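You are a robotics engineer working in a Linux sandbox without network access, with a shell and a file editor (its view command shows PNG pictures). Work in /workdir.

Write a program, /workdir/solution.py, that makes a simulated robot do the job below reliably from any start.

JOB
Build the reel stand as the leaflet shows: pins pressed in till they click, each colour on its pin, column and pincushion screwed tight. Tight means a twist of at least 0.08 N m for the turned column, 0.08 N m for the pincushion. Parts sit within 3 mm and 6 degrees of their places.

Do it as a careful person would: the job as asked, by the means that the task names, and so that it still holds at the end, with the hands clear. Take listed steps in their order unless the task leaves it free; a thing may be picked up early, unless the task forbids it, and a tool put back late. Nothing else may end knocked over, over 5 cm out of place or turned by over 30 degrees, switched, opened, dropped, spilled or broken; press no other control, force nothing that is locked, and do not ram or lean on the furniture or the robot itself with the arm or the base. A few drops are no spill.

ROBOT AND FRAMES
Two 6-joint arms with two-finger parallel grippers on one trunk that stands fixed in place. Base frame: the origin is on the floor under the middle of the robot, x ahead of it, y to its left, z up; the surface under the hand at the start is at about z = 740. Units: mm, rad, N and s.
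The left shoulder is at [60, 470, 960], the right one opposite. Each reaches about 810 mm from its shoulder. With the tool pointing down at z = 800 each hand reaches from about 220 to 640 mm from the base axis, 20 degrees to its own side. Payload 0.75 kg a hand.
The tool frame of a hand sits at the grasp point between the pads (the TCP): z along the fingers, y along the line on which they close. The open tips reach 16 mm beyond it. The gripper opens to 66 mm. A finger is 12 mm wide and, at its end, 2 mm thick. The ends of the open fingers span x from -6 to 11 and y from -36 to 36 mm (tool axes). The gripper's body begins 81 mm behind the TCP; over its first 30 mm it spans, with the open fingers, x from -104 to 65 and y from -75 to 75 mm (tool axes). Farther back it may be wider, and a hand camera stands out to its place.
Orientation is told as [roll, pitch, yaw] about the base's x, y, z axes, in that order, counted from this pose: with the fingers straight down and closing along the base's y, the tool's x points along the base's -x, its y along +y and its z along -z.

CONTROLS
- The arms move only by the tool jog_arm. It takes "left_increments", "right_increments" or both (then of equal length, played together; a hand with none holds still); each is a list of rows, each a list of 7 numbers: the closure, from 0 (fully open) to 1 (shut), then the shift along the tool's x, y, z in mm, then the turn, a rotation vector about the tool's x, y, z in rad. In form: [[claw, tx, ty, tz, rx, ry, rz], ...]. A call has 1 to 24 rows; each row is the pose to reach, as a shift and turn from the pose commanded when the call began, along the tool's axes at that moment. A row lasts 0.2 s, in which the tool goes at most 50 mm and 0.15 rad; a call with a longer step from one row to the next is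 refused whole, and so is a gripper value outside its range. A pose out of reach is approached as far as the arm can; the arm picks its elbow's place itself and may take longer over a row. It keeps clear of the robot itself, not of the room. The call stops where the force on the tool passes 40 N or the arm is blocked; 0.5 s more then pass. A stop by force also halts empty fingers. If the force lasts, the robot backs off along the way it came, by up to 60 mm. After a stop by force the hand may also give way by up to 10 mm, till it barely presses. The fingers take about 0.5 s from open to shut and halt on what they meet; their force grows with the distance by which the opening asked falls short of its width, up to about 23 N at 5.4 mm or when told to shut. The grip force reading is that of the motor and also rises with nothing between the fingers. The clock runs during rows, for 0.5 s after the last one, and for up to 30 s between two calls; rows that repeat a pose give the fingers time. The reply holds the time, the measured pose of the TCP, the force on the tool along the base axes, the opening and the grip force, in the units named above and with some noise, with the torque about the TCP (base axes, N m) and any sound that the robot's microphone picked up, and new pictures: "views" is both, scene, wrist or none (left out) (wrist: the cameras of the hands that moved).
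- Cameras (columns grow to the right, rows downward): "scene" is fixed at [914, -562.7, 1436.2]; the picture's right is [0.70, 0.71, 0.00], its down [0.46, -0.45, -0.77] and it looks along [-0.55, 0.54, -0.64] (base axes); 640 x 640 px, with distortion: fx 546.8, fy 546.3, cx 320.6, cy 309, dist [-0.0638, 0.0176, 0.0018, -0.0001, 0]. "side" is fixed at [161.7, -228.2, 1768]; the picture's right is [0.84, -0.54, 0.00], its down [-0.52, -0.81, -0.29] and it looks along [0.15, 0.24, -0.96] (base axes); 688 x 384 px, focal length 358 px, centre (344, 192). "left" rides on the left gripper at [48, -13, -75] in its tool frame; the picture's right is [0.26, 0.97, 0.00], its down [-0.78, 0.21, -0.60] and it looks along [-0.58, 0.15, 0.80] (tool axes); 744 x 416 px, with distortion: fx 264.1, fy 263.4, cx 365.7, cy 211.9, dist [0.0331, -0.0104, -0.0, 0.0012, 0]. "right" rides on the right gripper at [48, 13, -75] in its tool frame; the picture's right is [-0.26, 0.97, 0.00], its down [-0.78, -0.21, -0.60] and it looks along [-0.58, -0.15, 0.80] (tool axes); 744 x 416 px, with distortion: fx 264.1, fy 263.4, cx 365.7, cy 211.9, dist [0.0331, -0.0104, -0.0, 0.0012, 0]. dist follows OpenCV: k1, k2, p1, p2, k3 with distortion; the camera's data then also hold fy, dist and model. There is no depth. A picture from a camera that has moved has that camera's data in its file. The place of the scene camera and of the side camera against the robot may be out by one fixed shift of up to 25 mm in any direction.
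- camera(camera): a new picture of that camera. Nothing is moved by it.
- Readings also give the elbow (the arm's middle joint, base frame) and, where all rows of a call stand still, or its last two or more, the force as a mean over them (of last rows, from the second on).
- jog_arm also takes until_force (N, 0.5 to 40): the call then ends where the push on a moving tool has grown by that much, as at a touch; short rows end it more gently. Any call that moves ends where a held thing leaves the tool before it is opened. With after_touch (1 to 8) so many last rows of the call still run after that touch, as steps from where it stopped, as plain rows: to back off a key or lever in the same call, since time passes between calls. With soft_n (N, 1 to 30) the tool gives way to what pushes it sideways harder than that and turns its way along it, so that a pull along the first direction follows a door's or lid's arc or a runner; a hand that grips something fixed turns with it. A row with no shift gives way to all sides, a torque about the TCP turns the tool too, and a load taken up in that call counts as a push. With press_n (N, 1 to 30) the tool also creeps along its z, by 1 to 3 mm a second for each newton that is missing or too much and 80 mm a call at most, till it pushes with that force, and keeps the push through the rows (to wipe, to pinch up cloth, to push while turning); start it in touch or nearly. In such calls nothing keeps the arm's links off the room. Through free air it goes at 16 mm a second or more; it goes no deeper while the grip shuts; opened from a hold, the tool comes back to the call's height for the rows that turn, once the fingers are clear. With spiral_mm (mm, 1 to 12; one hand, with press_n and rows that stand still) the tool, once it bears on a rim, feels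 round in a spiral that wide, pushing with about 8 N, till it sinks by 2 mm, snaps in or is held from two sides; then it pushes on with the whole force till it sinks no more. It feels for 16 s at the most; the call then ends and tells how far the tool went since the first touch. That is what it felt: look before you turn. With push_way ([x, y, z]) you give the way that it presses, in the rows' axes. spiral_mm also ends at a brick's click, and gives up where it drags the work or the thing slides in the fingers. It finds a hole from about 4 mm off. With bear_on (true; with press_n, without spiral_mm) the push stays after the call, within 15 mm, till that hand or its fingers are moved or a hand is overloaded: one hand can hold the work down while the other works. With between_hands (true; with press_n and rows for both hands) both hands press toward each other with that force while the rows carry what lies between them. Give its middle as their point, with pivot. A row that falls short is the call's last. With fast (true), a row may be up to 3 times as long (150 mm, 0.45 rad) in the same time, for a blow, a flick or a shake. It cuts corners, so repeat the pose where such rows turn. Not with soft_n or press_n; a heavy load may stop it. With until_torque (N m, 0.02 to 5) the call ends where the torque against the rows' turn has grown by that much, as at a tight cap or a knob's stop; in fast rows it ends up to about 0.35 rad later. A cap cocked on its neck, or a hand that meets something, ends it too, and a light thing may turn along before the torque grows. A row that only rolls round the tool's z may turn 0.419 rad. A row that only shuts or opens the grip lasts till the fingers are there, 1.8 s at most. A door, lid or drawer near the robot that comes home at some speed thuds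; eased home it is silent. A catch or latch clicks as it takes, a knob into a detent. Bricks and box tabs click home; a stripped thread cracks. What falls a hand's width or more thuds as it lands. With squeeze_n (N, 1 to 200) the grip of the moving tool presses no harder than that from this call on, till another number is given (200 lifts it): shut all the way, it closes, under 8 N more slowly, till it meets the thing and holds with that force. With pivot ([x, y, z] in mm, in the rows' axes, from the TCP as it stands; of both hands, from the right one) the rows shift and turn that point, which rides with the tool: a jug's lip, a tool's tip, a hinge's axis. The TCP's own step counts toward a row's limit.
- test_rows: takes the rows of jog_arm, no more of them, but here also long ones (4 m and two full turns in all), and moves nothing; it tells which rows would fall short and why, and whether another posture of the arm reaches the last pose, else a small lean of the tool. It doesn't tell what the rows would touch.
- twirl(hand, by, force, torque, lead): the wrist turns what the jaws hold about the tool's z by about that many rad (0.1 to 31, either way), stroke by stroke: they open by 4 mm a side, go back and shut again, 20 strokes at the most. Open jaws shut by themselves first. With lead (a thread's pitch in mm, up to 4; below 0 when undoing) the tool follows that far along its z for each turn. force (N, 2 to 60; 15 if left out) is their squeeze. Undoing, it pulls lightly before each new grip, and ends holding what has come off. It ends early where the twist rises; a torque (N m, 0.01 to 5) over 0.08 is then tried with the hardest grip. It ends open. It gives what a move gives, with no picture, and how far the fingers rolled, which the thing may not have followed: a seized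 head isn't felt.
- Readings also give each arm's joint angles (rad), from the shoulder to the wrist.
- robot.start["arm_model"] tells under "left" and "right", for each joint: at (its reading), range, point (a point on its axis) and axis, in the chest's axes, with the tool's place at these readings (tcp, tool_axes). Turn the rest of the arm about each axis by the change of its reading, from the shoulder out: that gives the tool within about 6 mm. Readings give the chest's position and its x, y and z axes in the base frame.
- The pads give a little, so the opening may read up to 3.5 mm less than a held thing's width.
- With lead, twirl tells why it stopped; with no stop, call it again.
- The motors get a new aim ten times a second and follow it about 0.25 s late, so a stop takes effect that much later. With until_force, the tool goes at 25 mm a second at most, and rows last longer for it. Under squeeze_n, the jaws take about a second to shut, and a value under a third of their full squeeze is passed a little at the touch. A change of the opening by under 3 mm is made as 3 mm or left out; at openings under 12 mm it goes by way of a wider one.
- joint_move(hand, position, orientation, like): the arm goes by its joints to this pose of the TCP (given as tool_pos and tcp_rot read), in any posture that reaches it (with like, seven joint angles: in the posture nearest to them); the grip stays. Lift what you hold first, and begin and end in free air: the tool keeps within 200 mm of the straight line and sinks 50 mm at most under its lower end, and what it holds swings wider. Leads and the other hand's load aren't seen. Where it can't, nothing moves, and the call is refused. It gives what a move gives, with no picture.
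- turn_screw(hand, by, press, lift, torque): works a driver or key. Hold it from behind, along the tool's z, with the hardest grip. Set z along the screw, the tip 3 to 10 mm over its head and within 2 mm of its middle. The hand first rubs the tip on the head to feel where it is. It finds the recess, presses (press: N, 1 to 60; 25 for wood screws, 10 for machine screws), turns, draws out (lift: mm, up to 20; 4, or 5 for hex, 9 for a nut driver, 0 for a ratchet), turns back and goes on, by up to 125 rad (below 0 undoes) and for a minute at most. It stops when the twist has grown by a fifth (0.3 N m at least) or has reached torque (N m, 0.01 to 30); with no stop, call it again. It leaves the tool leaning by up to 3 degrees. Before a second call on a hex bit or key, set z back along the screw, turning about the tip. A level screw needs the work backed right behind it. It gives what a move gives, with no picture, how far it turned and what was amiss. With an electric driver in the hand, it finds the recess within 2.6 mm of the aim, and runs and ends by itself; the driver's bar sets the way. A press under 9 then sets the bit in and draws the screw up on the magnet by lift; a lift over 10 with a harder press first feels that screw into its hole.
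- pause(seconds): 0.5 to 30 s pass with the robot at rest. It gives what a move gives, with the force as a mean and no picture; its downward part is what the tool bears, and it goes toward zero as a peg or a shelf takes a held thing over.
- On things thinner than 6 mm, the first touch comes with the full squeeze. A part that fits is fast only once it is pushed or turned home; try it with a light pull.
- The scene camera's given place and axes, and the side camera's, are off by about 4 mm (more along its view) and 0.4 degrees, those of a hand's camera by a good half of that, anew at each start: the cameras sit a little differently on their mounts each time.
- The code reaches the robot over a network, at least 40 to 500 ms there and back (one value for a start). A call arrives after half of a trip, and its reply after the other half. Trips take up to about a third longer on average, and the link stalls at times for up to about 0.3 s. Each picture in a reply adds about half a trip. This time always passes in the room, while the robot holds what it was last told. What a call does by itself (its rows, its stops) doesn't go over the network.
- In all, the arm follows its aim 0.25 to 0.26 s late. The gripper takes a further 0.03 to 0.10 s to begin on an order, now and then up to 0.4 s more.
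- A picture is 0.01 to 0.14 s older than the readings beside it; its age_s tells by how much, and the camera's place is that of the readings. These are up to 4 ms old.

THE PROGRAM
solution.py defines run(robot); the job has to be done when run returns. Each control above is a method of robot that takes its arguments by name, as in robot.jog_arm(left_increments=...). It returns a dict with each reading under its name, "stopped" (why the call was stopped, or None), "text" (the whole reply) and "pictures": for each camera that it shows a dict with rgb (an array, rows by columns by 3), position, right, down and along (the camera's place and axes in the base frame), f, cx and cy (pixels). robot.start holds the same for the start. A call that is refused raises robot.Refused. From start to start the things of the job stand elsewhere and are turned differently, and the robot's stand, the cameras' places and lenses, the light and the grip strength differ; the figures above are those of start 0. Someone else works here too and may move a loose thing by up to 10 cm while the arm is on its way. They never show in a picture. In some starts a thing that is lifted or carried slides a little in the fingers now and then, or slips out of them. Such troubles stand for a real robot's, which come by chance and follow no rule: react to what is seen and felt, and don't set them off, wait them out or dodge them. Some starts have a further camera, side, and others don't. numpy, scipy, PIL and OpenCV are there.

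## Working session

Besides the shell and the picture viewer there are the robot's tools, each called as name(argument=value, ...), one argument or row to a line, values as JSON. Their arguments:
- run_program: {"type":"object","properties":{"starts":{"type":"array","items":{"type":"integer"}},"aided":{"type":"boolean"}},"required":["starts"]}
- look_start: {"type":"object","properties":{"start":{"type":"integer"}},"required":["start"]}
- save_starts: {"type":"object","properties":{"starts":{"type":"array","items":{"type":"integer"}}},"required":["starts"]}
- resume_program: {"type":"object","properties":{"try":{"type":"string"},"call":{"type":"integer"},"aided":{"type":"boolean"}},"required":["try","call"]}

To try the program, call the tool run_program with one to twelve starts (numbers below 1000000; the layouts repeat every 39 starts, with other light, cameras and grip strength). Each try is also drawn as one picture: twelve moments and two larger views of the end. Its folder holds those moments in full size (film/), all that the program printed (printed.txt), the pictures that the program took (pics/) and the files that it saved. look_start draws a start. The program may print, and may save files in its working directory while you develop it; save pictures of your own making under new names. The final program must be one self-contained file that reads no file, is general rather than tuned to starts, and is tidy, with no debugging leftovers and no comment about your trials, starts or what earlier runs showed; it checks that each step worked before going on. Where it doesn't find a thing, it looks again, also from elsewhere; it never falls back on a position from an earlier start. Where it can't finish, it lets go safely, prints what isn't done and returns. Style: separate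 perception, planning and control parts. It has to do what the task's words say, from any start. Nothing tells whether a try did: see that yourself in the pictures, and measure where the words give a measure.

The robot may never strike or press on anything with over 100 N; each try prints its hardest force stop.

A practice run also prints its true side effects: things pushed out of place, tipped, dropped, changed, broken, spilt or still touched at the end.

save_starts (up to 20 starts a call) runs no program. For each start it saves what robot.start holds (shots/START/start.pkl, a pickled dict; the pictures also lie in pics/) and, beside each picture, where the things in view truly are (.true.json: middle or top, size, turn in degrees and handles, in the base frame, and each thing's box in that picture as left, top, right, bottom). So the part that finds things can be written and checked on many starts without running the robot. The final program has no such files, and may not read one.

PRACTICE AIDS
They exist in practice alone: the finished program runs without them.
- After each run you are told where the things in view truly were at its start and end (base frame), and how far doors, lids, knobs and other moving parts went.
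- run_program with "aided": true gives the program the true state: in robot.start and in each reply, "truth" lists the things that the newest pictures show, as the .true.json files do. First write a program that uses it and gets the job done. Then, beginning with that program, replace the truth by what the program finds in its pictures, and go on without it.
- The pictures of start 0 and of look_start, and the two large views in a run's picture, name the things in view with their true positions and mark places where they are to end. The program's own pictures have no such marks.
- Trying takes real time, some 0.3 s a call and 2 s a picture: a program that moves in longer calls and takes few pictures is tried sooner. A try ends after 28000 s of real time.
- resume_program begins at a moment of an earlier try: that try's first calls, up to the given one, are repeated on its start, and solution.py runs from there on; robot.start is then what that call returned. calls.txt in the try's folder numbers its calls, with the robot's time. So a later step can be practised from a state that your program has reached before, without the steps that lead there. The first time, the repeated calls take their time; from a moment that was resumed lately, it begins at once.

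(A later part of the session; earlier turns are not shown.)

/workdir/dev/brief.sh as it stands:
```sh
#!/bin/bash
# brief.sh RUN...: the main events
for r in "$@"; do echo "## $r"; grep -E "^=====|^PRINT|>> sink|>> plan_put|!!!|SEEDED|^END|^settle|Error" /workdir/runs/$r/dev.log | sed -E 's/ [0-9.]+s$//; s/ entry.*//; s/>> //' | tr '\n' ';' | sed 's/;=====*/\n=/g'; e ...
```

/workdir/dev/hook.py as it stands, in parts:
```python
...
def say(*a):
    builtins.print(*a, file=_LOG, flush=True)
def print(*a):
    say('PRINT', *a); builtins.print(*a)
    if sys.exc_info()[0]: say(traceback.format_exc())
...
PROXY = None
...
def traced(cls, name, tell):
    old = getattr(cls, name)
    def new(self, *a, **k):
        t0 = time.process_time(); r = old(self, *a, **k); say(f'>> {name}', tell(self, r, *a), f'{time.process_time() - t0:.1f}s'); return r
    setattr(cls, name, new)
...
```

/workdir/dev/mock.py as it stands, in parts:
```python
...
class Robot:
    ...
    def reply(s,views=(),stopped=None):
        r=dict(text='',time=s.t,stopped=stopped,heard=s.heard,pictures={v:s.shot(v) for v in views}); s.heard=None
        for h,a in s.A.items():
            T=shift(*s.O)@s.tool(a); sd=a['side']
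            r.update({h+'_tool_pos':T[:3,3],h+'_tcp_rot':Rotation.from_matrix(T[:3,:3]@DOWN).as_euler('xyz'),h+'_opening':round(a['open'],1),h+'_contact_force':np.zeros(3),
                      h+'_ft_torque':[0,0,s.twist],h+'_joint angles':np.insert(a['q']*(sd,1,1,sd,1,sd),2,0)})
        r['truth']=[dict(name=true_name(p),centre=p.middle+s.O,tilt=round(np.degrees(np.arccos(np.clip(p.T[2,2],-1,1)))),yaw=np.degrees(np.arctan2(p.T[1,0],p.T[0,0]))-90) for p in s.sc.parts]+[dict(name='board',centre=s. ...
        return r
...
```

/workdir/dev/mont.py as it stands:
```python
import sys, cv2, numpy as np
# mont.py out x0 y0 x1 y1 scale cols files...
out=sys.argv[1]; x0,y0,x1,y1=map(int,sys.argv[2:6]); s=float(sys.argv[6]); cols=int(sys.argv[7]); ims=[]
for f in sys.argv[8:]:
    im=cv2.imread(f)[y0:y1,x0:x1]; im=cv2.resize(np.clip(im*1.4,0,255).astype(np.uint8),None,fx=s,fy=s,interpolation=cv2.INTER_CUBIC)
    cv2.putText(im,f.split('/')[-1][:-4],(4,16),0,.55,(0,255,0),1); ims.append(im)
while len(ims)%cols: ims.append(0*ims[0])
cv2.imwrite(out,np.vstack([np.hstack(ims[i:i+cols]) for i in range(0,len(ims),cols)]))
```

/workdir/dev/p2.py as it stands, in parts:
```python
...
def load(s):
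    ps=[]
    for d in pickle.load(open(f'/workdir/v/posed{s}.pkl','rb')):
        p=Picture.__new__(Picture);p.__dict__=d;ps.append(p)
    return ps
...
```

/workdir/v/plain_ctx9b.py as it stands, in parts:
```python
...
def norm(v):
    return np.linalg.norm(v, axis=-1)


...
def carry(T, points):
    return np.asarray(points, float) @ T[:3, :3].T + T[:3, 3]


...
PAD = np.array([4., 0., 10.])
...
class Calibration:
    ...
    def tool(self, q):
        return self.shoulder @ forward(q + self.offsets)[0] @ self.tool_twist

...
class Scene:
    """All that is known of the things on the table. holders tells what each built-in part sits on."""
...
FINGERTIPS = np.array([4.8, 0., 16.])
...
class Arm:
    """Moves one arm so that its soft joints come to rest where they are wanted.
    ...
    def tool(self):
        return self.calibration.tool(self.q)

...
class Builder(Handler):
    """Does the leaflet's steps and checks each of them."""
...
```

View /tmp/m.png

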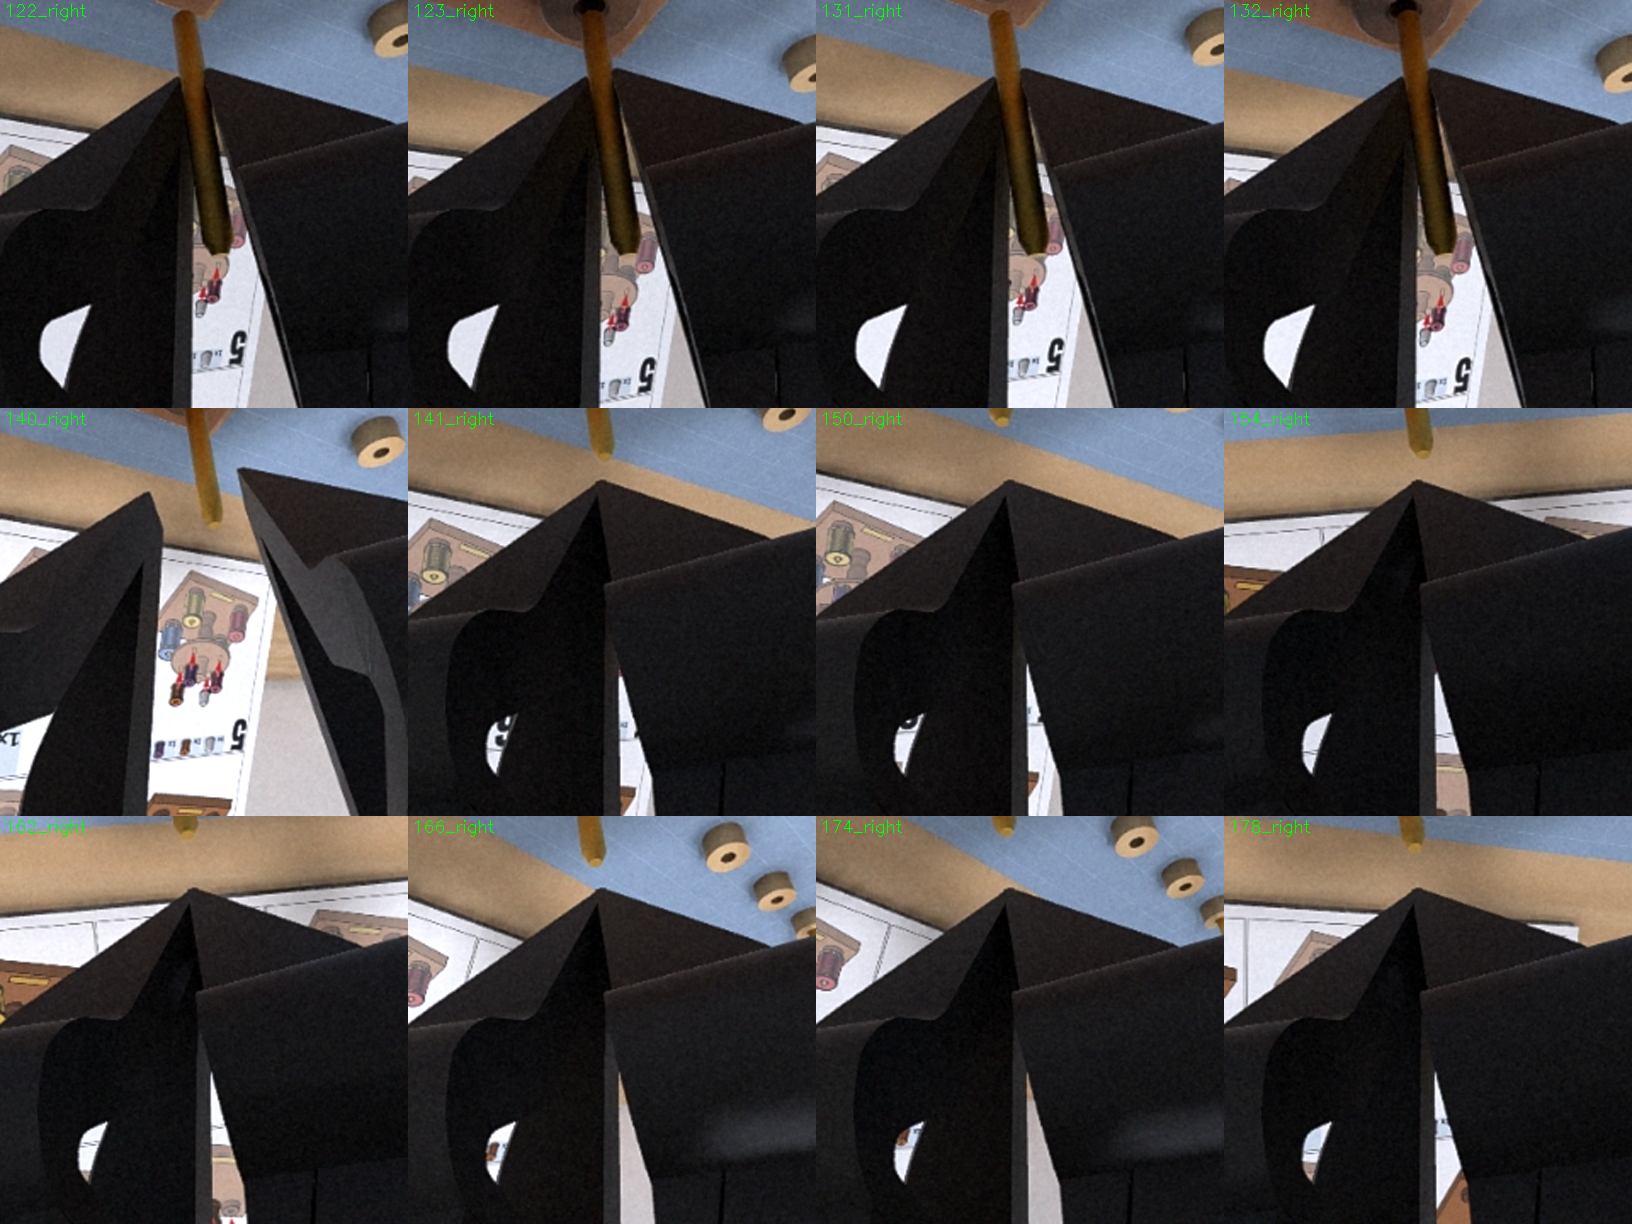

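View /tmp/m2.png

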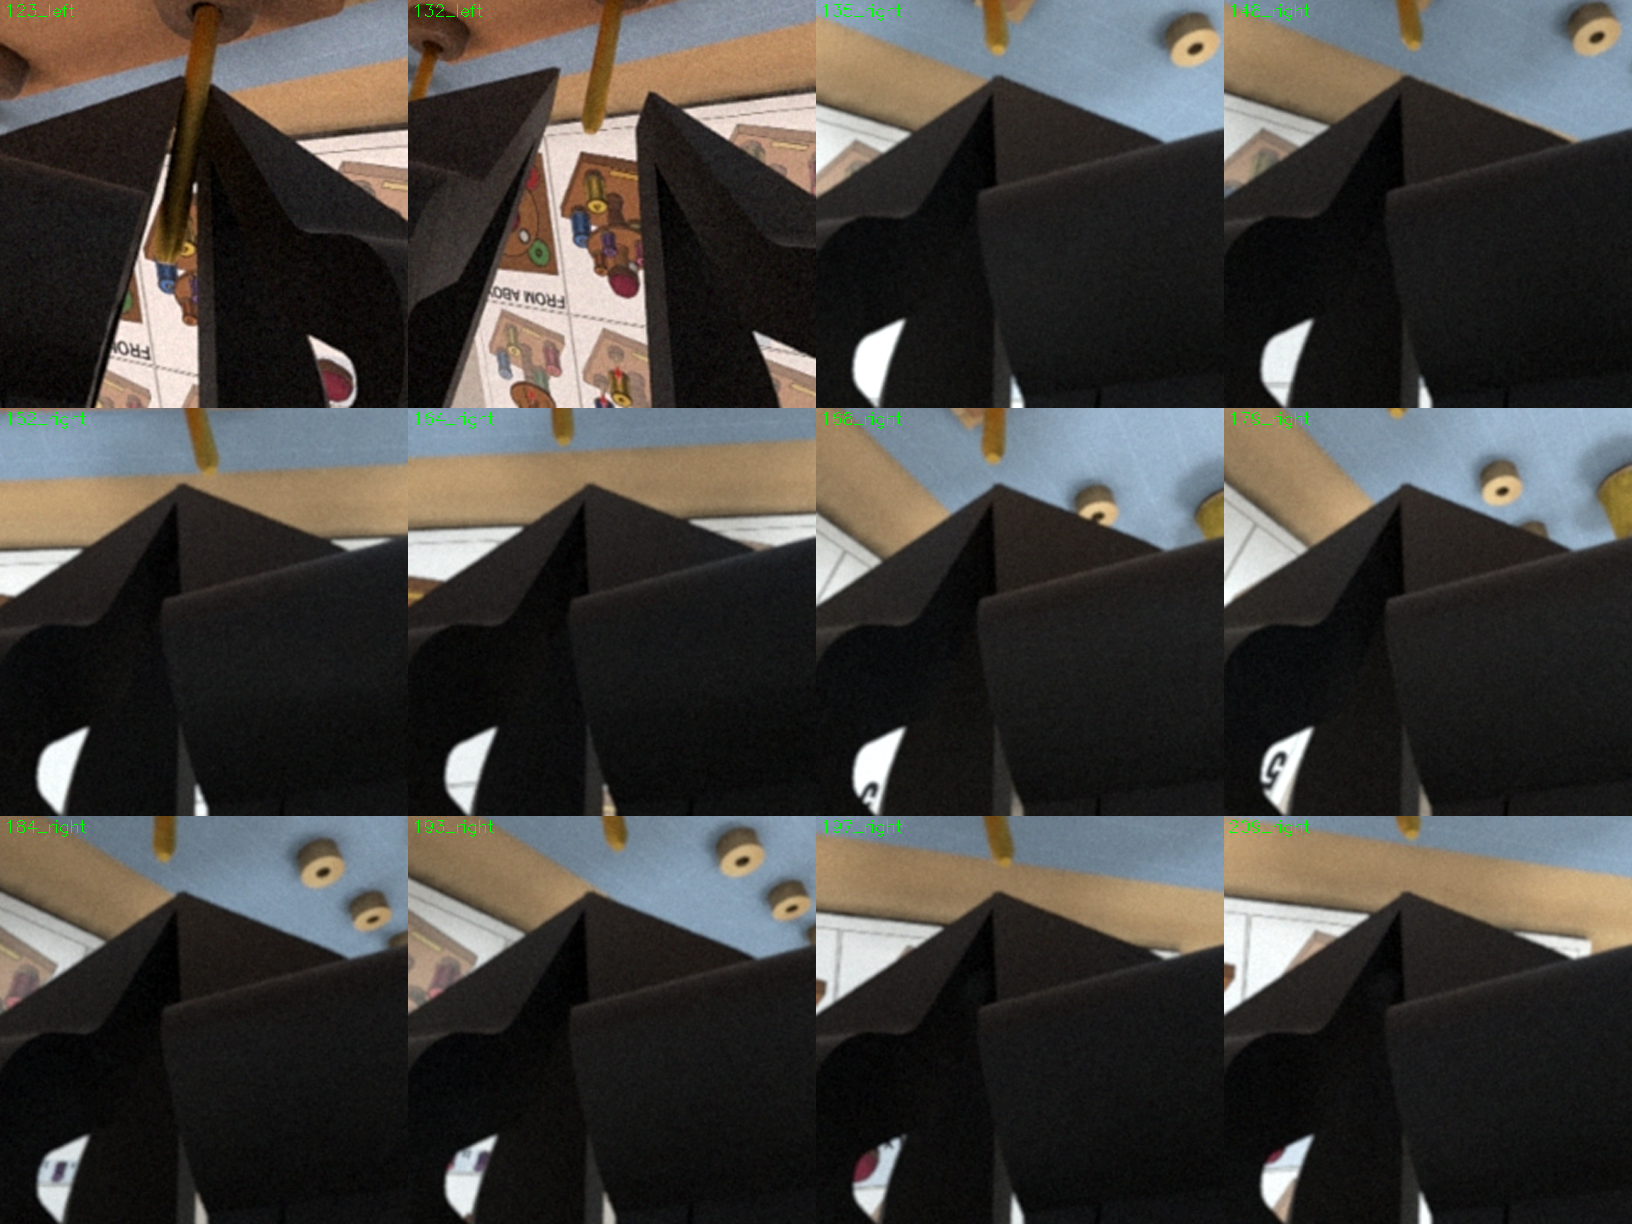

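View /workdir/runs/023_start306/film.png

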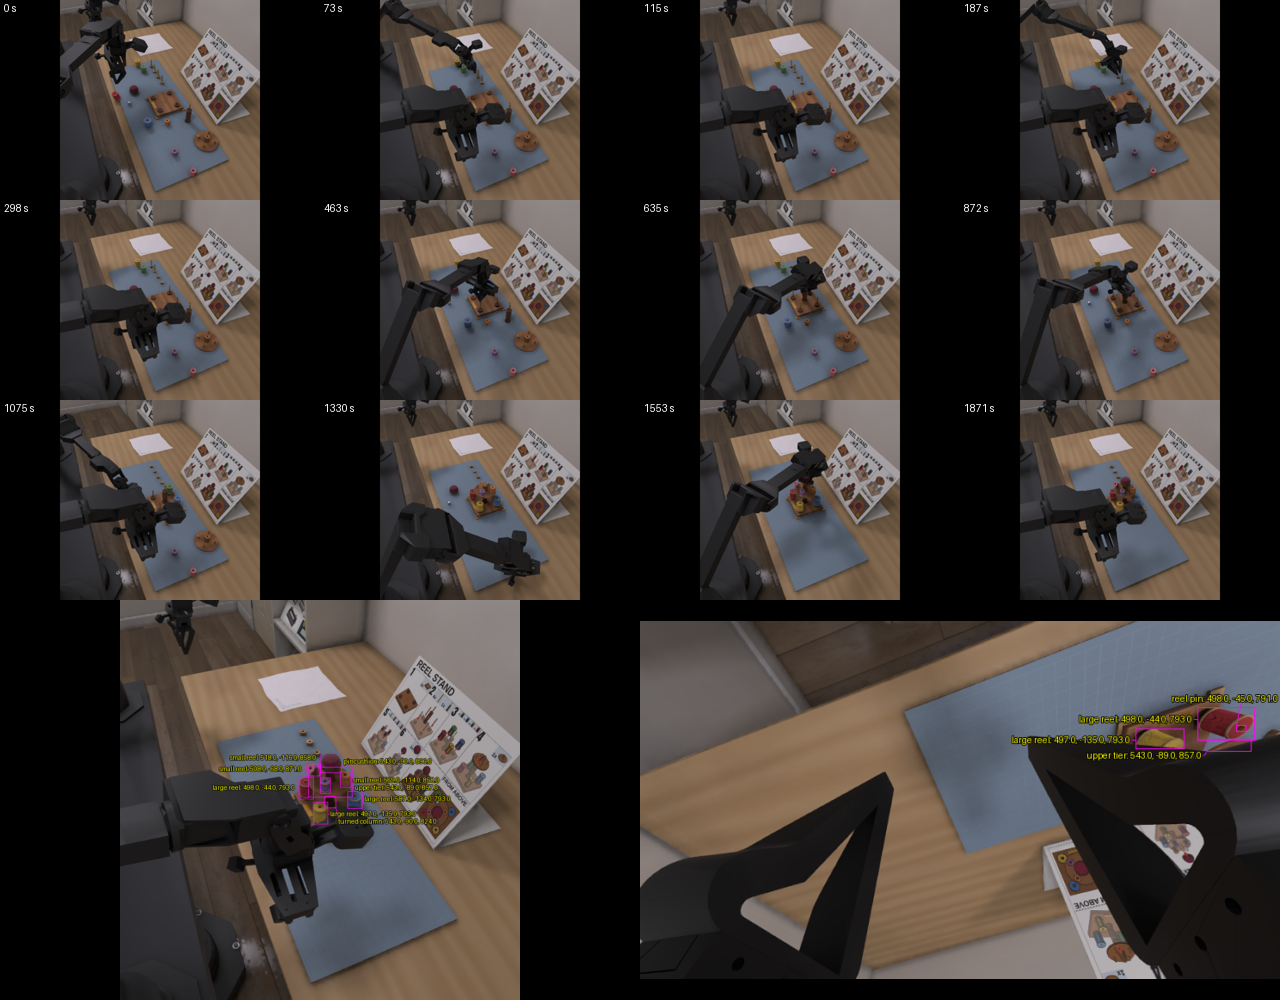

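```bash
cd /workdir && ls runs/023_start306/pics | grep png | tail -130 | tr '\n' ' '; cat dev/tiny.sh dev/show.sh; nproc
```

```text
468_right.png 471_left.png 476_left.png 477_left.png 478_left.png 479_left.png 480_left.png 481_left.png 482_left.png 484_left.png 486_left.png 487_left.png 496_left.png 499_right.png 500_right.png 501_right.png 502_right.png 503_right.png 505_right.png 506_right.png 507_right.png 511_right.png 512_right.png 513_right.png 514_right.png 516_right.png 519_right.png 520_right.png 526_right.png 527_right.png 528_right.png 529_right.png 530_right.png 531_right.png 532_right.png 533_right.png 535_right.png 536_right.png 537_right.png 552_right.png 553_right.png 554_right.png 555_right.png 556_right.png 559_right.png 560_right.png 561_right.png 562_right.png 563_right.png 564_right.png 565_right.png 567_right.png 568_right.png 570_right.png 576_right.png 577_right.png 578_right.png 579_right.png 580_right.png 581_right.png 583_right.png 584_right.png 585_right.png 592_right.png 593_right.png 594_right.png 595_right.png 596_right.png 599_right.png 600_right.png 601_right.png 613_right.png 617_right.png 619_right.png 621_left.png 623_scene.png 624_left.png 626_left.png 627_left.png 628_left.png 631_right.png 632_right.png 633_right.png 634_right.png 638_right.png 641_left.png 644_right.png 645_right.png 646_right.png 647_right.png 648_right.png 650_right.png 651_right.png 652_right.png 664_right.png 665_right.png 666_right.png 667_right.png 668_right.png 669_right.png 671_right.png 672_right.png 673_right.png 679_right.png 680_right.png 689_right.png 691_right.png 692_right.png 693_right.png 699_right.png 705_right.png 712_right.png 718_right.png 724_right.png 730_right.png 731_right.png 737_right.png 744_right.png 750_right.png 756_right.png 762_right.png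 768_right.png 774_right.png 781_right.png 782_right.png 786_right.png 788_right.png 789_right.png 790_right.png 792_right.png #!/bin/bash
for r in "$@"; do dev/brief.sh $r | sed -E 's/plan_put cost ([0-9.]+) pitch (-?[0-9]+) arc [0-9]+/P\2/g; s/ cpu[0-9]+//; s/settle [a-z ]+ (-?[0-9.]+)/s\1/g; s/sink [a-z0-9 ]+ miss\[ *-?[0-9.]+ +-?[0-9.]+ +(-?[0-9]+)[.0-9]* *\]/\1/g; s/#[0-9]+ jog_arm !!! None //g; s/pin for the //; s/ reel//; s/PRINT.*/!/; s/ t[0-9]+//; s/=* finding the [a-z]*//; s/= check of the [a-z]*//; s/turn of the //; s/= taking.*//; s/;/ /g; s/s0\.[5-9][0-9] //g' | tr '\n' ' ' | tr -s ' ' | cut -c1-1200; echo; done
#!/bin/bash
# show.sh RUN 'from' 'to' : log between two patterns
awk "/$2/{on=1} on{print} on&&/$3/&&!/$2/{exit}" /workdir/runs/$1/dev.log | grep -vE "^  |^Traceback|^$|^CHECK|^support|<run_path>|^>> find pin" | sed -E 's/ [0-9.]+s$//; s/ +/ /g; s/\[ /[/g; s/ \]/]/g; s/-0\.([] ])/0\1/g; s/0\.([] ])/0\1/g' | cut -c1-200
2
```

```bash
cd /workdir && P=runs/023_start306/pics; python dev/mont.py /tmp/m.png 200 20 560 320 1.1 4 $P/{583,585,592,593,594,595,596,599,600,601,613,617,619,638,644,786}_right.png;  python dev/mont.py /tmp/m2.png 0 0 744 416 1 2 $P/{621,641}_left.png $P/{788,789,790,792}_right.png
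```

```text
(no output)
```

View /tmp/m.png

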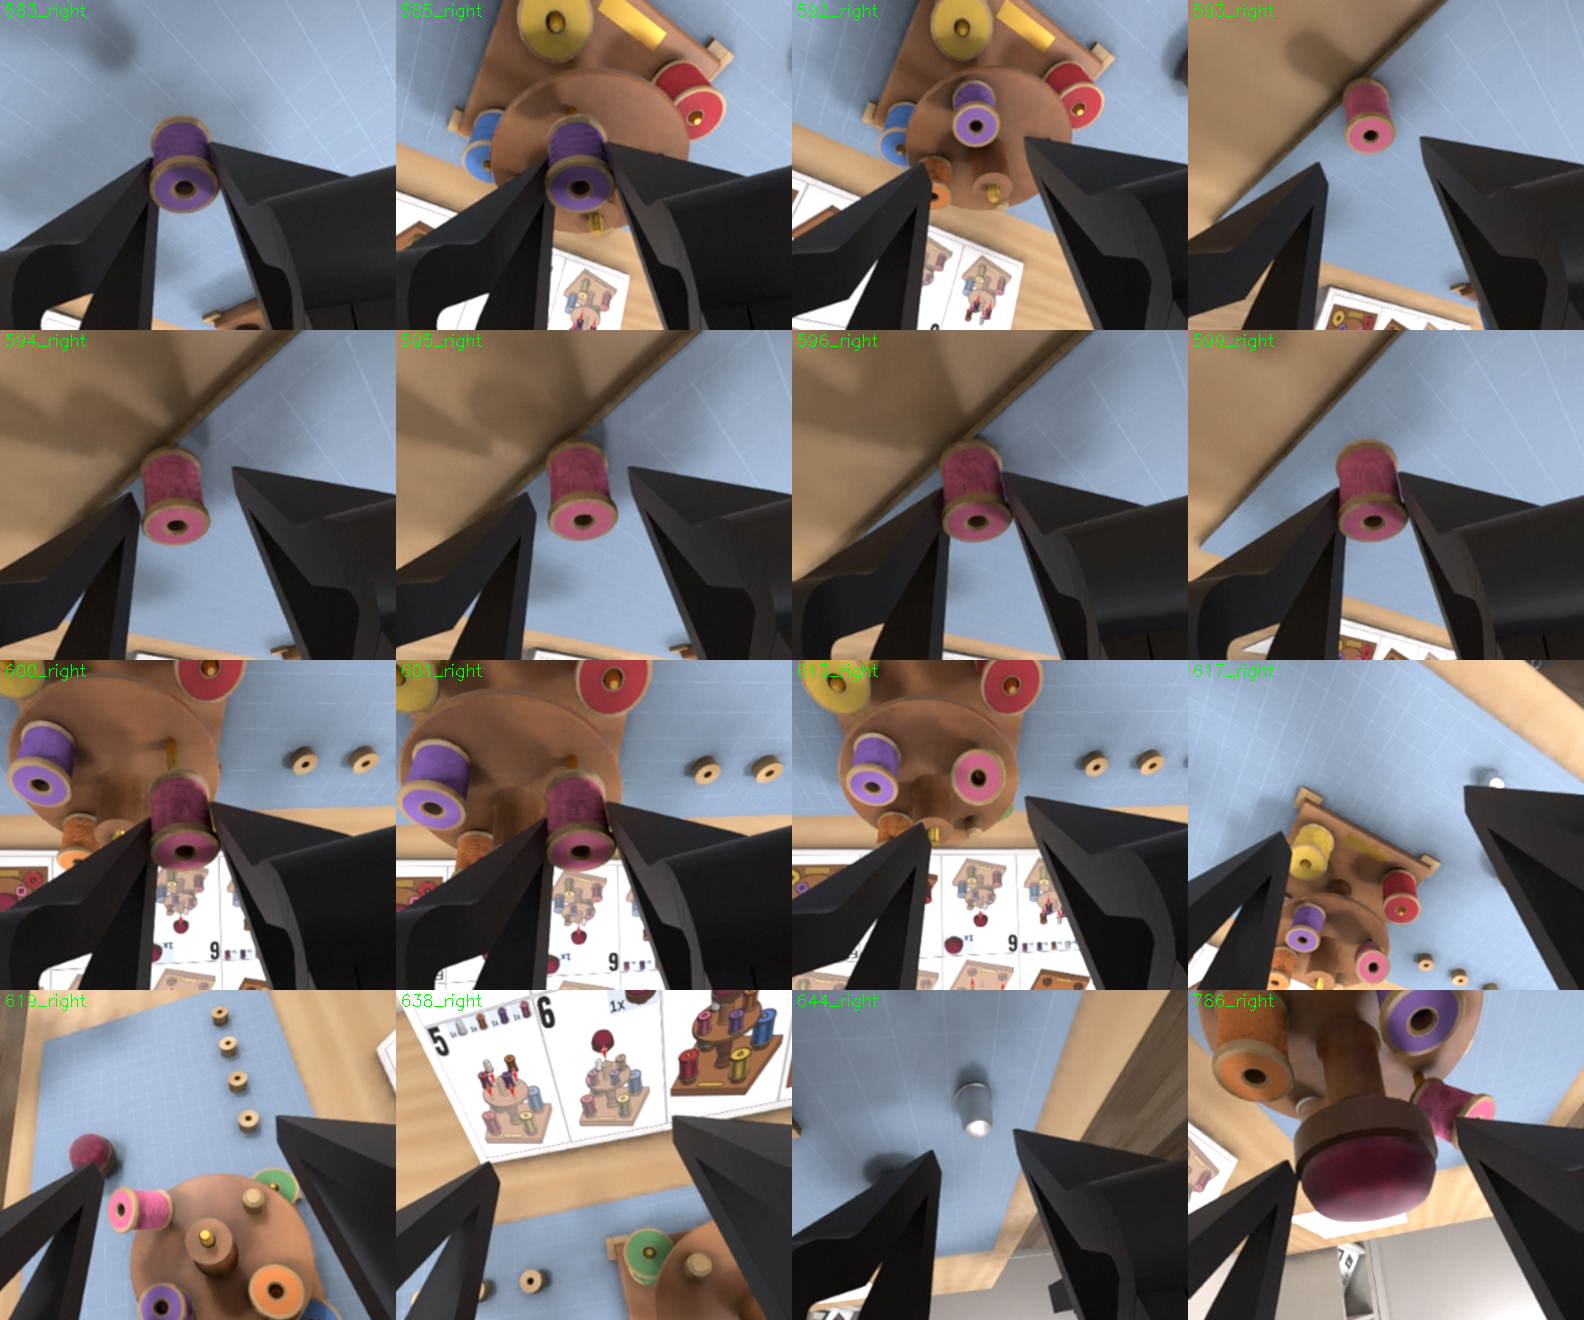

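View /tmp/m2.png

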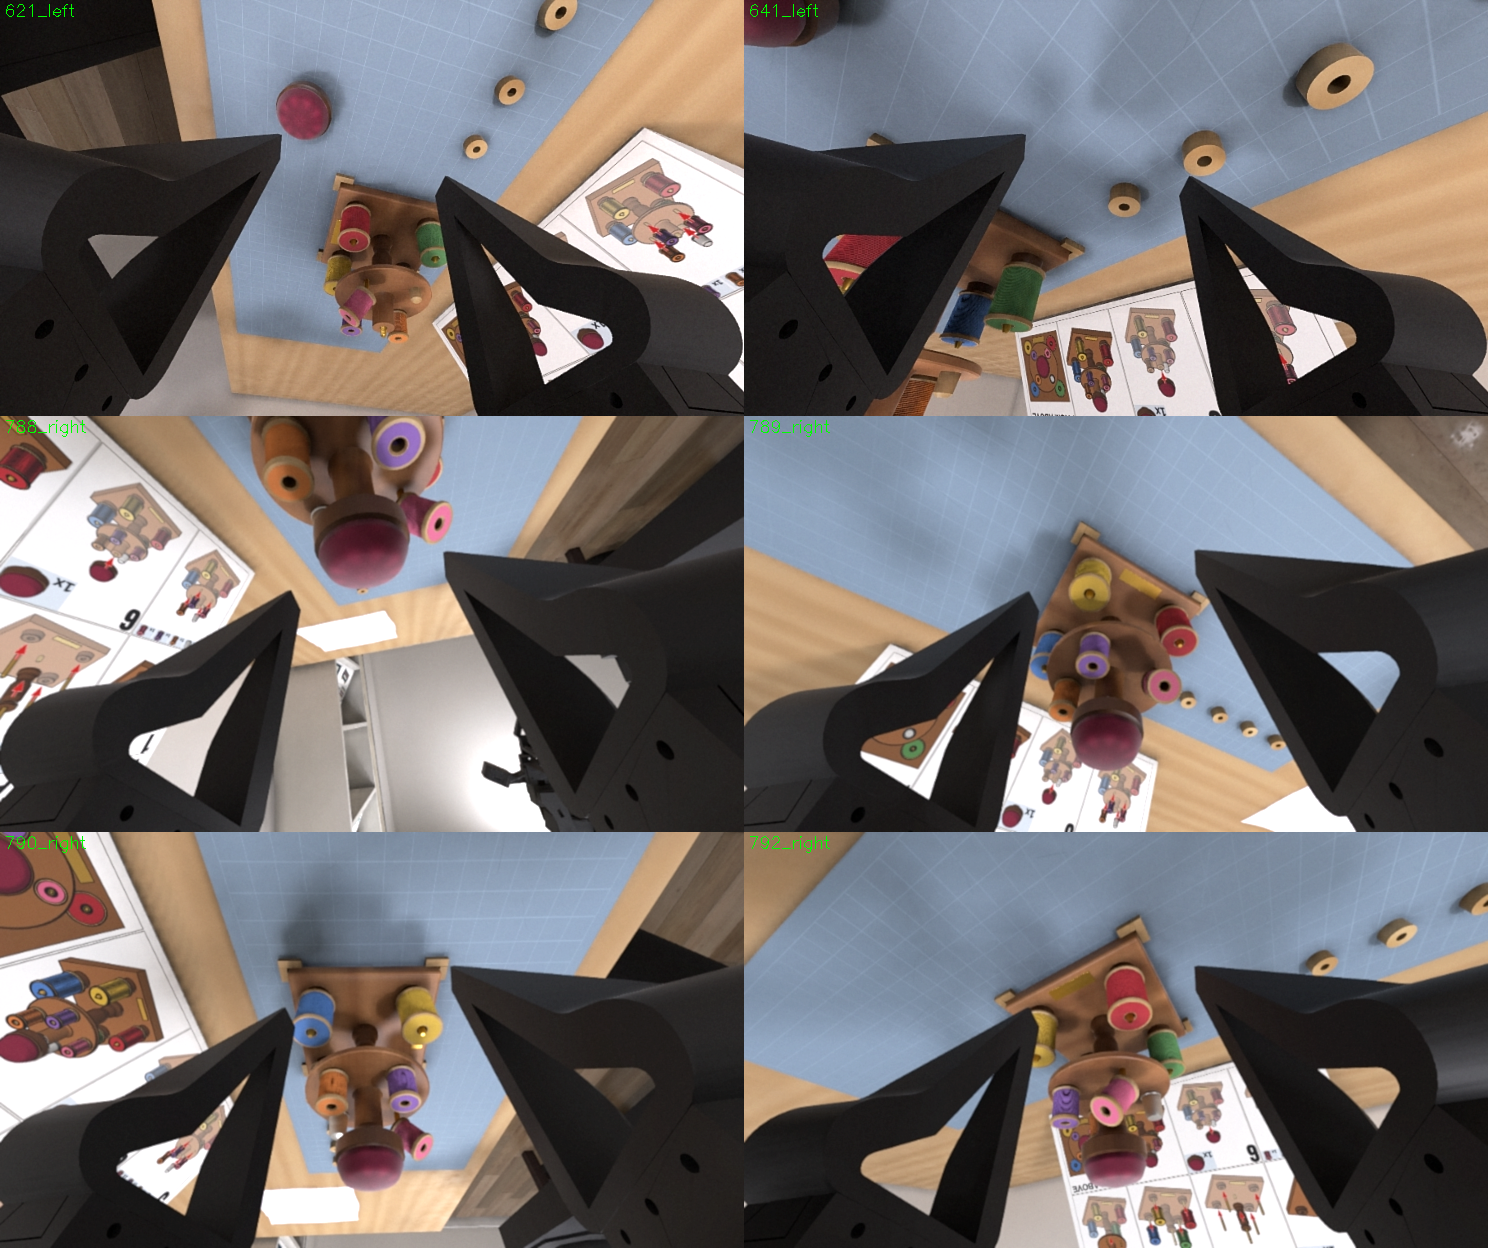

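```bash
cd /workdir && cat build.sh; ls src; cat dev/x7.py | head -40; python - <<'E'
import json
t=json.load(open('shots/0/pics/000_scene.true.json'))
t=t['things'] if isinstance(t,dict) else t
print([x for x in t if 'pin' in x['name']][0])
E
cat dev/brief.sh; dev/show.sh 022_start247 'pin for the green' 'pin for the yellow' | tail -32
```

```text
#!/bin/bash
# build.sh [dev files...]: joins the parts into solution.py
cd /workdir
python - "$@" <<'P'
import sys,glob
s='\n\n'.join(open(f).read() for f in sorted(glob.glob('src/[a-z]_*.py')))
for f in sys.argv[1:]: s+='\n\n'+open(f).read()
open('solution.py','w').write(s)
P
python -c "import ast;ast.parse(open('/workdir/solution.py').read())" && wc -l solution.py
a_basics.py
b_models.py
c_perception.py
d_planning.py
e_control.py
f_job.py
def experiment(robot):
    name = 'right' if START() % 2 == 0 else 'left'; side = 1 if name == 'right' else -1
    y = (-330, -100, 100)[START() // 2 % 3] * side
    arm = Arm(robot, name, pose(), lambda *a: None); out = []
    other = Arm(robot, 'left' if side == 1 else 'right', pose(), lambda *a: None); other.set_posture(other.parked)
    for az in np.arange(12) * np.pi / 6:
        T0 = shift(330, y, 930) @ spin(az) @ pose(DOWN)
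        q = arm.calibration.joints(T0)
        if not np.isfinite(q).all() or abs(q[5]) > 3: continue
        try: arm.set_posture(q)
        except Trouble as t: say(t); continue
        C = arm.shoulder @ forward(arm.aim)[0]
        for pitch in (-.5, 0, .5):
            for x in (190, 220, 250, 280):
                Ts = [shift(x, y, z) @ spin(az) @ pose(rot((0, -pitch, 0)) @ DOWN) for z in 930 - 8 * np.arange(24)]
                if not np.isfinite(arm.calibration.joints(np.array(Ts))).all(): continue
                rows = [np.r_[0, (inv(C) @ T)[:3, 3], rotvec((inv(C) @ T)[:3, :3])].tolist() for T in Ts]
                try: r = robot.r.test_rows(**{name + '_increments': rows})
                except robot.Refused as e: say('refused', e); continue
                out.append((name, az, pitch, x, y, Ts, r['text'])); say(name, round(np.degrees(az)), pitch, x, y, r['text'][:400].replace('\n', ' | '))
        pickle.dump(out, open('map.pkl', 'wb'))
{'name': 'reel pin', 'centre': [543.0, 225.0, 774.0], 'size': [6.0, 6.0, 57.0], 'yaw': -90.0, 'tilt': 0, 'foot_top_z': [746.0, 803.0], 'box': [474, 278, 481, 299]}
#!/bin/bash
# brief.sh RUN...: the main events
for r in "$@"; do echo "## $r"; grep -E "^=====|^PRINT|>> sink|>> plan_put|!!!|SEEDED|^END|^settle|Error" /workdir/runs/$r/dev.log | sed -E 's/ [0-9.]+s$//; s/ entry.*//; s/>> //' | tr '\n' ';' | sed 's/;=====*/\n=/g'; echo; done
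#48 see r q0.94 n247 tool[0.2 0.1 -0.4] base[0 0.3]
#49 see r q0.97 n275 tool[0.2 -0.1 0.3] base[0 0.3]
#50 t159 pick r err[0.9 1.8 3.6] F[6 7 -2] open4.6
#51 t162 pick r err[-0.1 1.1 -0.3] F[0 -1 -3] open4.6
#51 see r q0.98 n201 tool[-0.1 0.1 -0.3] base[0 0.3] | held err[-0.8 -0.2 0] tilt 0/0 yaw -0/-90
>> plan_put cost 0.8 pitch 40 arc 0
#52 t166 travel r err[-0.3 -0.4 -1.5] F[-1 -1 1] open4.6
#52 see r q0.80 n368 tool[0.2 -0.2 0] base[0 -0.1] | held err[0 -0.4 -0.3] tilt 0/0 yaw -75/-165
#53 t169 approach r err[-0.9 -0.4 -2.] F[-3 -5 2] open4.6
#53 see r q0.69 n344 tool[-0.1 0.2 -0.2] base[0.1 -0.1] | held err[0 -0.3 0] tilt 1/1 yaw -75/-165
#54 t172 approach r err[-0.2 1. -0.2] F[-4 -4 2] open4.6
#55 t174 approach r err[-0.6 0 -1.8] F[-6 -6 2] open4.6
#56 t176 approach r err[-0.7 0.1 -1.7] F[-4 -6 1] open4.6
>> line_up miss[-0.72 0.03 9.92] offset[0 0]
#57 t178 sink r err[0 1.5 1.1] F[0 -1 2] open4.6
#58 t180 sink r err[-0.5 0.4 -0.5] F[-3 -5 1] open4.6
#59 t181 sink r err[-0.6 0.4 0.6] F[-3 -4 2] open4.6
#60 t183 sink r err[0 0.8 1.2] F[0 -1 2] open4.6
#61 t185 sink r err[0.3 0.7 4.1] F[-4 -3 5] open4.6
>> sink pin 2 miss[-0.03 0.95 0.73] entry 8.6
#63 t189 withdraw r err[1.4 -1.3 -0.1] F[4 6 -3] open19.5
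#63 see r q0.81 n416 tool[-0.2 -0.1 0] base[0 0.1]
#63 see r q0.81 n416 tool[-0.1 0 0] base[0 0.1]
#64 t194 travel r err[-2.4 -0.2 -3.7] F[-7 -5 0] open0.0
#64 see r q0.83 n390 tool[0 -0.2 0.2] base[-0.2 0]
#65 t196 approach r err[0 0.4 0.5] F[0 0 1] open0.0
#66 t198 press_home r err[0.1 0.2 1.6] F[-2 -1 4] open0.0
#67 t200 press_home r err[1.6 1.1 4.4] F[-1 -1 5] open0.0
#70 jog_arm !!! None snap
#72 t208 press_home r err[0.2 0.3 5.2] F[-3 -2 -2] open0.0
#72 see r q0.83 n371 tool[0 0.2 -0.1] base[-0.1 0]
========== pin for the yellow reel t208 cpu49
```

save_starts(
  starts=[284,304,306,273],
)

```text
shots/284: start.pkl, pics/000_scene.true.json, pics/000_right.true.json, pics/000_left.true.json, pics/000_side.true.json
shots/304: start.pkl, pics/000_scene.true.json, pics/000_right.true.json, pics/000_left.true.json, pics/000_side.true.json
shots/306: start.pkl, pics/000_scene.true.json, pics/000_right.true.json, pics/000_left.true.json, pics/000_side.true.json
shots/273: start.pkl, pics/000_scene.true.json, pics/000_right.true.json, pics/000_left.true.json, pics/000_side.true.json
```

```bash
cd /workdir && cat > dev/pinlog.py <<'E'
def pin_truth(where):
    ts = [t for t in PROXY.things if 'reel pin' in t['name']]
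    if not ts or PROXY.origin is None: return ''
    t = min(ts, key=lambda t: norm((t['centre'] - PROXY.origin - where)[:2]))
    c = t['centre'] - PROXY.origin
    return f"PIN {c} rel{(c - np.r_[np.sign(c[:2]) * 45, 44.6]).round(1)} tilt {t['tilt']} box {t['box']}"
_see2 = Scene.see
def see2(self, arm, free=None):
    r = _see2(self, arm, free)
    if not arm.load and norm(arm.tool[:2, 3]) < 120: say('   ', pin_truth(arm.tool[:3, 3] + 50 * arm.tool[:3, 2] * (arm.claw < 1)))
    return r
Scene.see = see2
_push = Arm.push
def push(self, force, look=False):
    _push(self, force, look)
    say(f'#{PROXY.n} push {force[2]:.0f} tips{carry(self.tool, FINGERTIPS).round(1)} F{np.round(self.reply[self.name + "_contact_force"]).astype(int)}')
Arm.push = push
traced(Arm, 'lower', lambda a, r, step: f'{r} tips{carry(a.tool, FINGERTIPS).round(1)} lag {a.lag:.1f}')
traced(Arm, 'relax', lambda a, r, *o: f'pad{carry(a.tool, PAD).round(1)} open {a.opening}')
_plan_press = plan_press
def plan_press(top, arms, points):
    h = _plan_press(top, arms, points); say(f'PRESS {h.arm.name} top{top.round(1)} z{h.tool[:3, 2]} y{h.tool[:3, 1]} cost {h.cost:.1f}'); return h
E
cat > dev/stop_column.py <<'E'
_attempt2 = Builder.attempt
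def attempt2(b, name, *a):
    if name == 'column': raise KeyboardInterrupt('pins done')
    return _attempt2(b, name, *a)
Builder.attempt = attempt2
TIME_CAP = 900
E
./build.sh dev/hook.py dev/pinlog.py dev/stop_column.py
```

```text
2473 solution.py
```

run_program(
  starts=[273,284,304,302],
  aided=true,
)

```text
start 273: the program ran to its end; ended at 156 s after 50 calls; force stops 0; side effects: none; picture: runs/025_start273/film.png
truly, at the start (base frame, mm): large reel middle [309.0, 161.0, 767.0], turned 120.0 degrees; large reel middle [301.0, 302.0, 765.0], turned -172.0 degrees; large reel middle [395.0, 175.0, 767.0], turned 174.0 degrees; large reel middle [507.0, 265.0, 767.0], turned 70.0 degrees; small reel middle [306.0, -334.0, 760.0], turned -174.0 degrees; small reel middle [438.0, -345.0, 760.0], turned 123.0 degrees; small reel middle [324.0, -229.0, 760.0], turned 71.0 degrees; upper tier middle [326.0, -454.0, 765.0], turned -4.0 degrees; silver thimble middle [506.0, -259.0, 757.0], turned 94.0 degrees; reel pin middle [543.0, 225.0, 774.0], turned -90.0 degrees; reel pin middle [543.0, 170.0, 774.0], turned -90.0 degrees; reel pin middle [543.0, 115.0, 774.0], turned -90.0 degrees; reel pin middle [543.0, 60.0, 774.0], turned -90.0 degrees; turned column middle [548.0, -230.0, 807.0], turned -90.0 degrees; pincushion middle [344.0, -21.0, 766.0], turned 93.0 degrees; stand parts board middle [448.0, -90.0, 749.0], turned -90.0 degrees
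truly, at the end (base frame, mm): large reel middle [309.0, 161.0, 767.0], turned 120.0 degrees; large reel middle [301.0, 302.0, 765.0], turned -172.0 degrees; large reel middle [395.0, 175.0, 767.0], turned 174.0 degrees; large reel middle [507.0, 265.0, 767.0], turned 70.0 degrees; small reel middle [306.0, -334.0, 760.0], turned -174.0 degrees; small reel middle [438.0, -345.0, 760.0], turned 123.0 degrees; small reel middle [324.0, -229.0, 760.0], turned 71.0 degrees; upper tier middle [326.0, -454.0, 765.0], turned -4.0 degrees; silver thimble middle [506.0, -259.0, 757.0], turned 94.0 degrees; reel pin middle [543.0, 225.0, 774.0], turned -90.0 degrees; reel pin middle [543.0, 170.0, 774.0], turned -90.0 degrees; reel pin middle [448.0, -45.0, 792.0], turned -106.0 degrees; reel pin middle [543.0, 60.0, 774.0], turned -90.0 degrees; turned column middle [548.0, -230.0, 807.0], turned -90.0 degrees; pincushion middle [344.0, -21.0, 766.0], turned 93.0 degrees; stand parts board middle [448.0, -90.0, 749.0], turned -90.0 degrees
                                                           ~~~~~~~~~^^^^^^^^^^^^^^^^^^^^^^^^^^^^^^^^^^^^^^^^^^^^^^^^^^^^^^^^^
  File "solution.py", line 2449, in pin_truth
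    return f"PIN {c} rel{(c - np.r_[np.sign(c[:2]) * 45, 44.6]).round(1)} tilt {t['tilt']} box {t['box']}"
                                                                                                ~^^^^^^^
KeyError: 'box'

start 284: the program ran to its end; ended at 134 s after 38 calls; force stops 0; side effects: none; picture: runs/025_start284/film.png
truly, at the start (base frame, mm): large reel middle [425.0, 127.0, 767.0], turned -146.0 degrees; large reel middle [485.0, 107.0, 767.0], turned 6.0 degrees; large reel middle [300.0, 150.0, 767.0], turned 165.0 degrees; large reel middle [446.0, 190.0, 767.0], turned 20.0 degrees; small reel middle [405.0, -334.0, 760.0], turned -115.0 degrees; small reel middle [525.0, -303.0, 760.0], turned 113.0 degrees; small reel middle [298.0, -202.0, 760.0], turned -107.0 degrees; upper tier middle [489.0, -409.0, 765.0], turned 95.0 degrees; silver thimble middle [429.0, -275.0, 757.0], turned 17.0 degrees; reel pin middle [543.0, 225.0, 774.0], turned -90.0 degrees; reel pin middle [543.0, 170.0, 774.0], turned -90.0 degrees; reel pin middle [543.0, 115.0, 774.0], turned -90.0 degrees; reel pin middle [543.0, 60.0, 774.0], turned -90.0 degrees; turned column middle [548.0, -230.0, 807.0], turned -90.0 degrees; pincushion middle [361.0, -106.0, 766.0], turned -3.0 degrees; stand parts board middle [448.0, -90.0, 749.0], turned -90.0 degrees
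truly, at the end (base frame, mm): large reel middle [425.0, 127.0, 767.0], turned -146.0 degrees; large reel middle [485.0, 107.0, 767.0], turned 6.0 degrees; large reel middle [300.0, 150.0, 767.0], turned 165.0 degrees; large reel middle [446.0, 190.0, 767.0], turned 20.0 degrees; small reel middle [405.0, -334.0, 760.0], turned -115.0 degrees; small reel middle [525.0, -303.0, 760.0], turned 113.0 degrees; small reel middle [298.0, -202.0, 760.0], turned -107.0 degrees; upper tier middle [489.0, -409.0, 765.0], turned 95.0 degrees; silver thimble middle [429.0, -275.0, 757.0], turned 17.0 degrees; reel pin middle [448.0, -45.0, 792.0], turned -105.0 degrees; reel pin middle [543.0, 60.0, 774.0], turned -90.0 degrees; turned column middle [548.0, -230.0, 807.0], turned -90.0 degrees; pincushion middle [361.0, -106.0, 766.0], turned -3.0 degrees; stand parts board middle [448.0, -90.0, 749.0], turned -90.0 degrees; stand foot middle [493.0, -90.0, 760.0], turned -90.0 degrees; reel stand leaflet middle [757.0, -87.0, 873.0], turned -91.0 degrees
                                                           ~~~~~~~~~^^^^^^^^^^^^^^^^^^^^^^^^^^^^^^^^^^^^^^^^^^^^^^^^^^^^^^^^^
  File "solution.py", line 2449, in pin_truth
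    return f"PIN {c} rel{(c - np.r_[np.sign(c[:2]) * 45, 44.6]).round(1)} tilt {t['tilt']} box {t['box']}"
                                                                                                ~^^^^^^^
KeyError: 'box'

start 304: the program ran to its end; ended at 144 s after 47 calls; force stops 0; side effects: none; picture: runs/025_start304/film.png
truly, at the start (base frame, mm): large reel middle [426.0, 90.0, 767.0], turned 13.0 degrees; large reel middle [509.0, 193.0, 767.0], turned 47.0 degrees; large reel middle [345.0, 204.0, 767.0], turned -142.0 degrees; large reel middle [415.0, 243.0, 767.0], turned 4.0 degrees; small reel middle [492.0, -458.0, 760.0], turned 169.0 degrees; small reel middle [326.0, -372.0, 754.0], turned -76.0 degrees; small reel middle [342.0, 15.0, 760.0], turned -23.0 degrees; upper tier middle [637.0, -347.0, 765.0], turned -42.0 degrees; silver thimble middle [533.0, -228.0, 757.0], turned -175.0 degrees; reel pin middle [593.0, 225.0, 774.0], turned -90.0 degrees; reel pin middle [593.0, 170.0, 774.0], turned -90.0 degrees; reel pin middle [593.0, 115.0, 774.0], turned -90.0 degrees; reel pin middle [593.0, 60.0, 774.0], turned -90.0 degrees; turned column middle [598.0, -230.0, 807.0], turned -90.0 degrees; pincushion middle [396.0, -97.0, 766.0], turned -10.0 degrees; stand parts board middle [498.0, -90.0, 749.0], turned -90.0 degrees
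truly, at the end (base frame, mm): large reel middle [426.0, 90.0, 767.0], turned 13.0 degrees; large reel middle [509.0, 193.0, 767.0], turned 47.0 degrees; large reel middle [345.0, 204.0, 767.0], turned -142.0 degrees; large reel middle [415.0, 243.0, 767.0], turned 4.0 degrees; small reel middle [492.0, -458.0, 760.0], turned 169.0 degrees; small reel middle [326.0, -372.0, 754.0], turned -76.0 degrees; small reel middle [342.0, 15.0, 760.0], turned -23.0 degrees; upper tier middle [637.0, -347.0, 765.0], turned -42.0 degrees; silver thimble middle [533.0, -228.0, 757.0], turned -175.0 degrees; reel pin middle [593.0, 225.0, 774.0], turned -90.0 degrees; reel pin middle [593.0, 170.0, 774.0], turned -90.0 degrees; reel pin middle [593.0, 115.0, 774.0], turned -90.0 degrees; reel pin middle [498.0, -45.0, 792.0], turned -109.0 degrees; turned column middle [598.0, -230.0, 807.0], turned -90.0 degrees; pincushion middle [396.0, -97.0, 766.0], turned -10.0 degrees; stand parts board middle [498.0, -90.0, 749.0], turned -90.0 degrees
                                                           ~~~~~~~~~^^^^^^^^^^^^^^^^^^^^^^^^^^^^^^^^^^^^^^^^^^^^^^^^^^^^^^^^^
  File "solution.py", line 2449, in pin_truth
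    return f"PIN {c} rel{(c - np.r_[np.sign(c[:2]) * 45, 44.6]).round(1)} tilt {t['tilt']} box {t['box']}"
                                                                                                ~^^^^^^^
KeyError: 'box'

start 302: the program ran to its end; ended at 151 s after 44 calls; force stops 0; side effects: none; picture: runs/025_start302/film.png
truly, at the start (base frame, mm): large reel middle [343.0, 182.0, 767.0], turned 89.0 degrees; large reel middle [440.0, 311.0, 767.0], turned 150.0 degrees; large reel middle [379.0, 315.0, 767.0], turned -105.0 degrees; large reel middle [331.0, -57.0, 767.0], turned 119.0 degrees; small reel middle [320.0, -403.0, 760.0], turned -76.0 degrees; small reel middle [396.0, -357.0, 760.0], turned -172.0 degrees; small reel middle [400.0, -186.0, 760.0], turned -159.0 degrees; upper tier middle [505.0, -379.0, 765.0], turned -77.0 degrees; silver thimble middle [299.0, 59.0, 757.0], turned 110.0 degrees; reel pin middle [543.0, 275.0, 774.0], turned -90.0 degrees; reel pin middle [543.0, 220.0, 774.0], turned -90.0 degrees; reel pin middle [543.0, 165.0, 774.0], turned -90.0 degrees; reel pin middle [543.0, 110.0, 774.0], turned -90.0 degrees; turned column middle [548.0, -180.0, 807.0], turned -90.0 degrees; pincushion middle [453.0, 99.0, 766.0], turned -141.0 degrees; stand parts board middle [448.0, -40.0, 749.0], turned -90.0 degrees
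truly, at the end (base frame, mm): large reel middle [343.0, 182.0, 767.0], turned 89.0 degrees; large reel middle [440.0, 311.0, 767.0], turned 150.0 degrees; large reel middle [379.0, 315.0, 767.0], turned -105.0 degrees; large reel middle [331.0, -57.0, 767.0], turned 119.0 degrees; small reel middle [320.0, -403.0, 760.0], turned -76.0 degrees; small reel middle [396.0, -357.0, 760.0], turned -172.0 degrees; small reel middle [400.0, -186.0, 760.0], turned -159.0 degrees; upper tier middle [505.0, -379.0, 765.0], turned -77.0 degrees; silver thimble middle [299.0, 59.0, 757.0], turned 110.0 degrees; reel pin middle [448.0, 5.0, 792.0], turned -138.0 degrees; reel pin middle [543.0, 110.0, 774.0], turned -90.0 degrees; turned column middle [548.0, -180.0, 807.0], turned -90.0 degrees; pincushion middle [453.0, 99.0, 766.0], turned -141.0 degrees; stand parts board middle [448.0, -40.0, 749.0], turned -90.0 degrees; stand foot middle [493.0, -40.0, 760.0], turned -90.0 degrees; reel stand leaflet middle [752.0, 44.0, 873.0], turned -89.0 degrees
                                                           ~~~~~~~~~^^^^^^^^^^^^^^^^^^^^^^^^^^^^^^^^^^^^^^^^^^^^^^^^^^^^^^^^^
  File "solution.py", line 2449, in pin_truth
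    return f"PIN {c} rel{(c - np.r_[np.sign(c[:2]) * 45, 44.6]).round(1)} tilt {t['tilt']} box {t['box']}"
                                                                                                ~^^^^^^^
KeyError: 'box'
```

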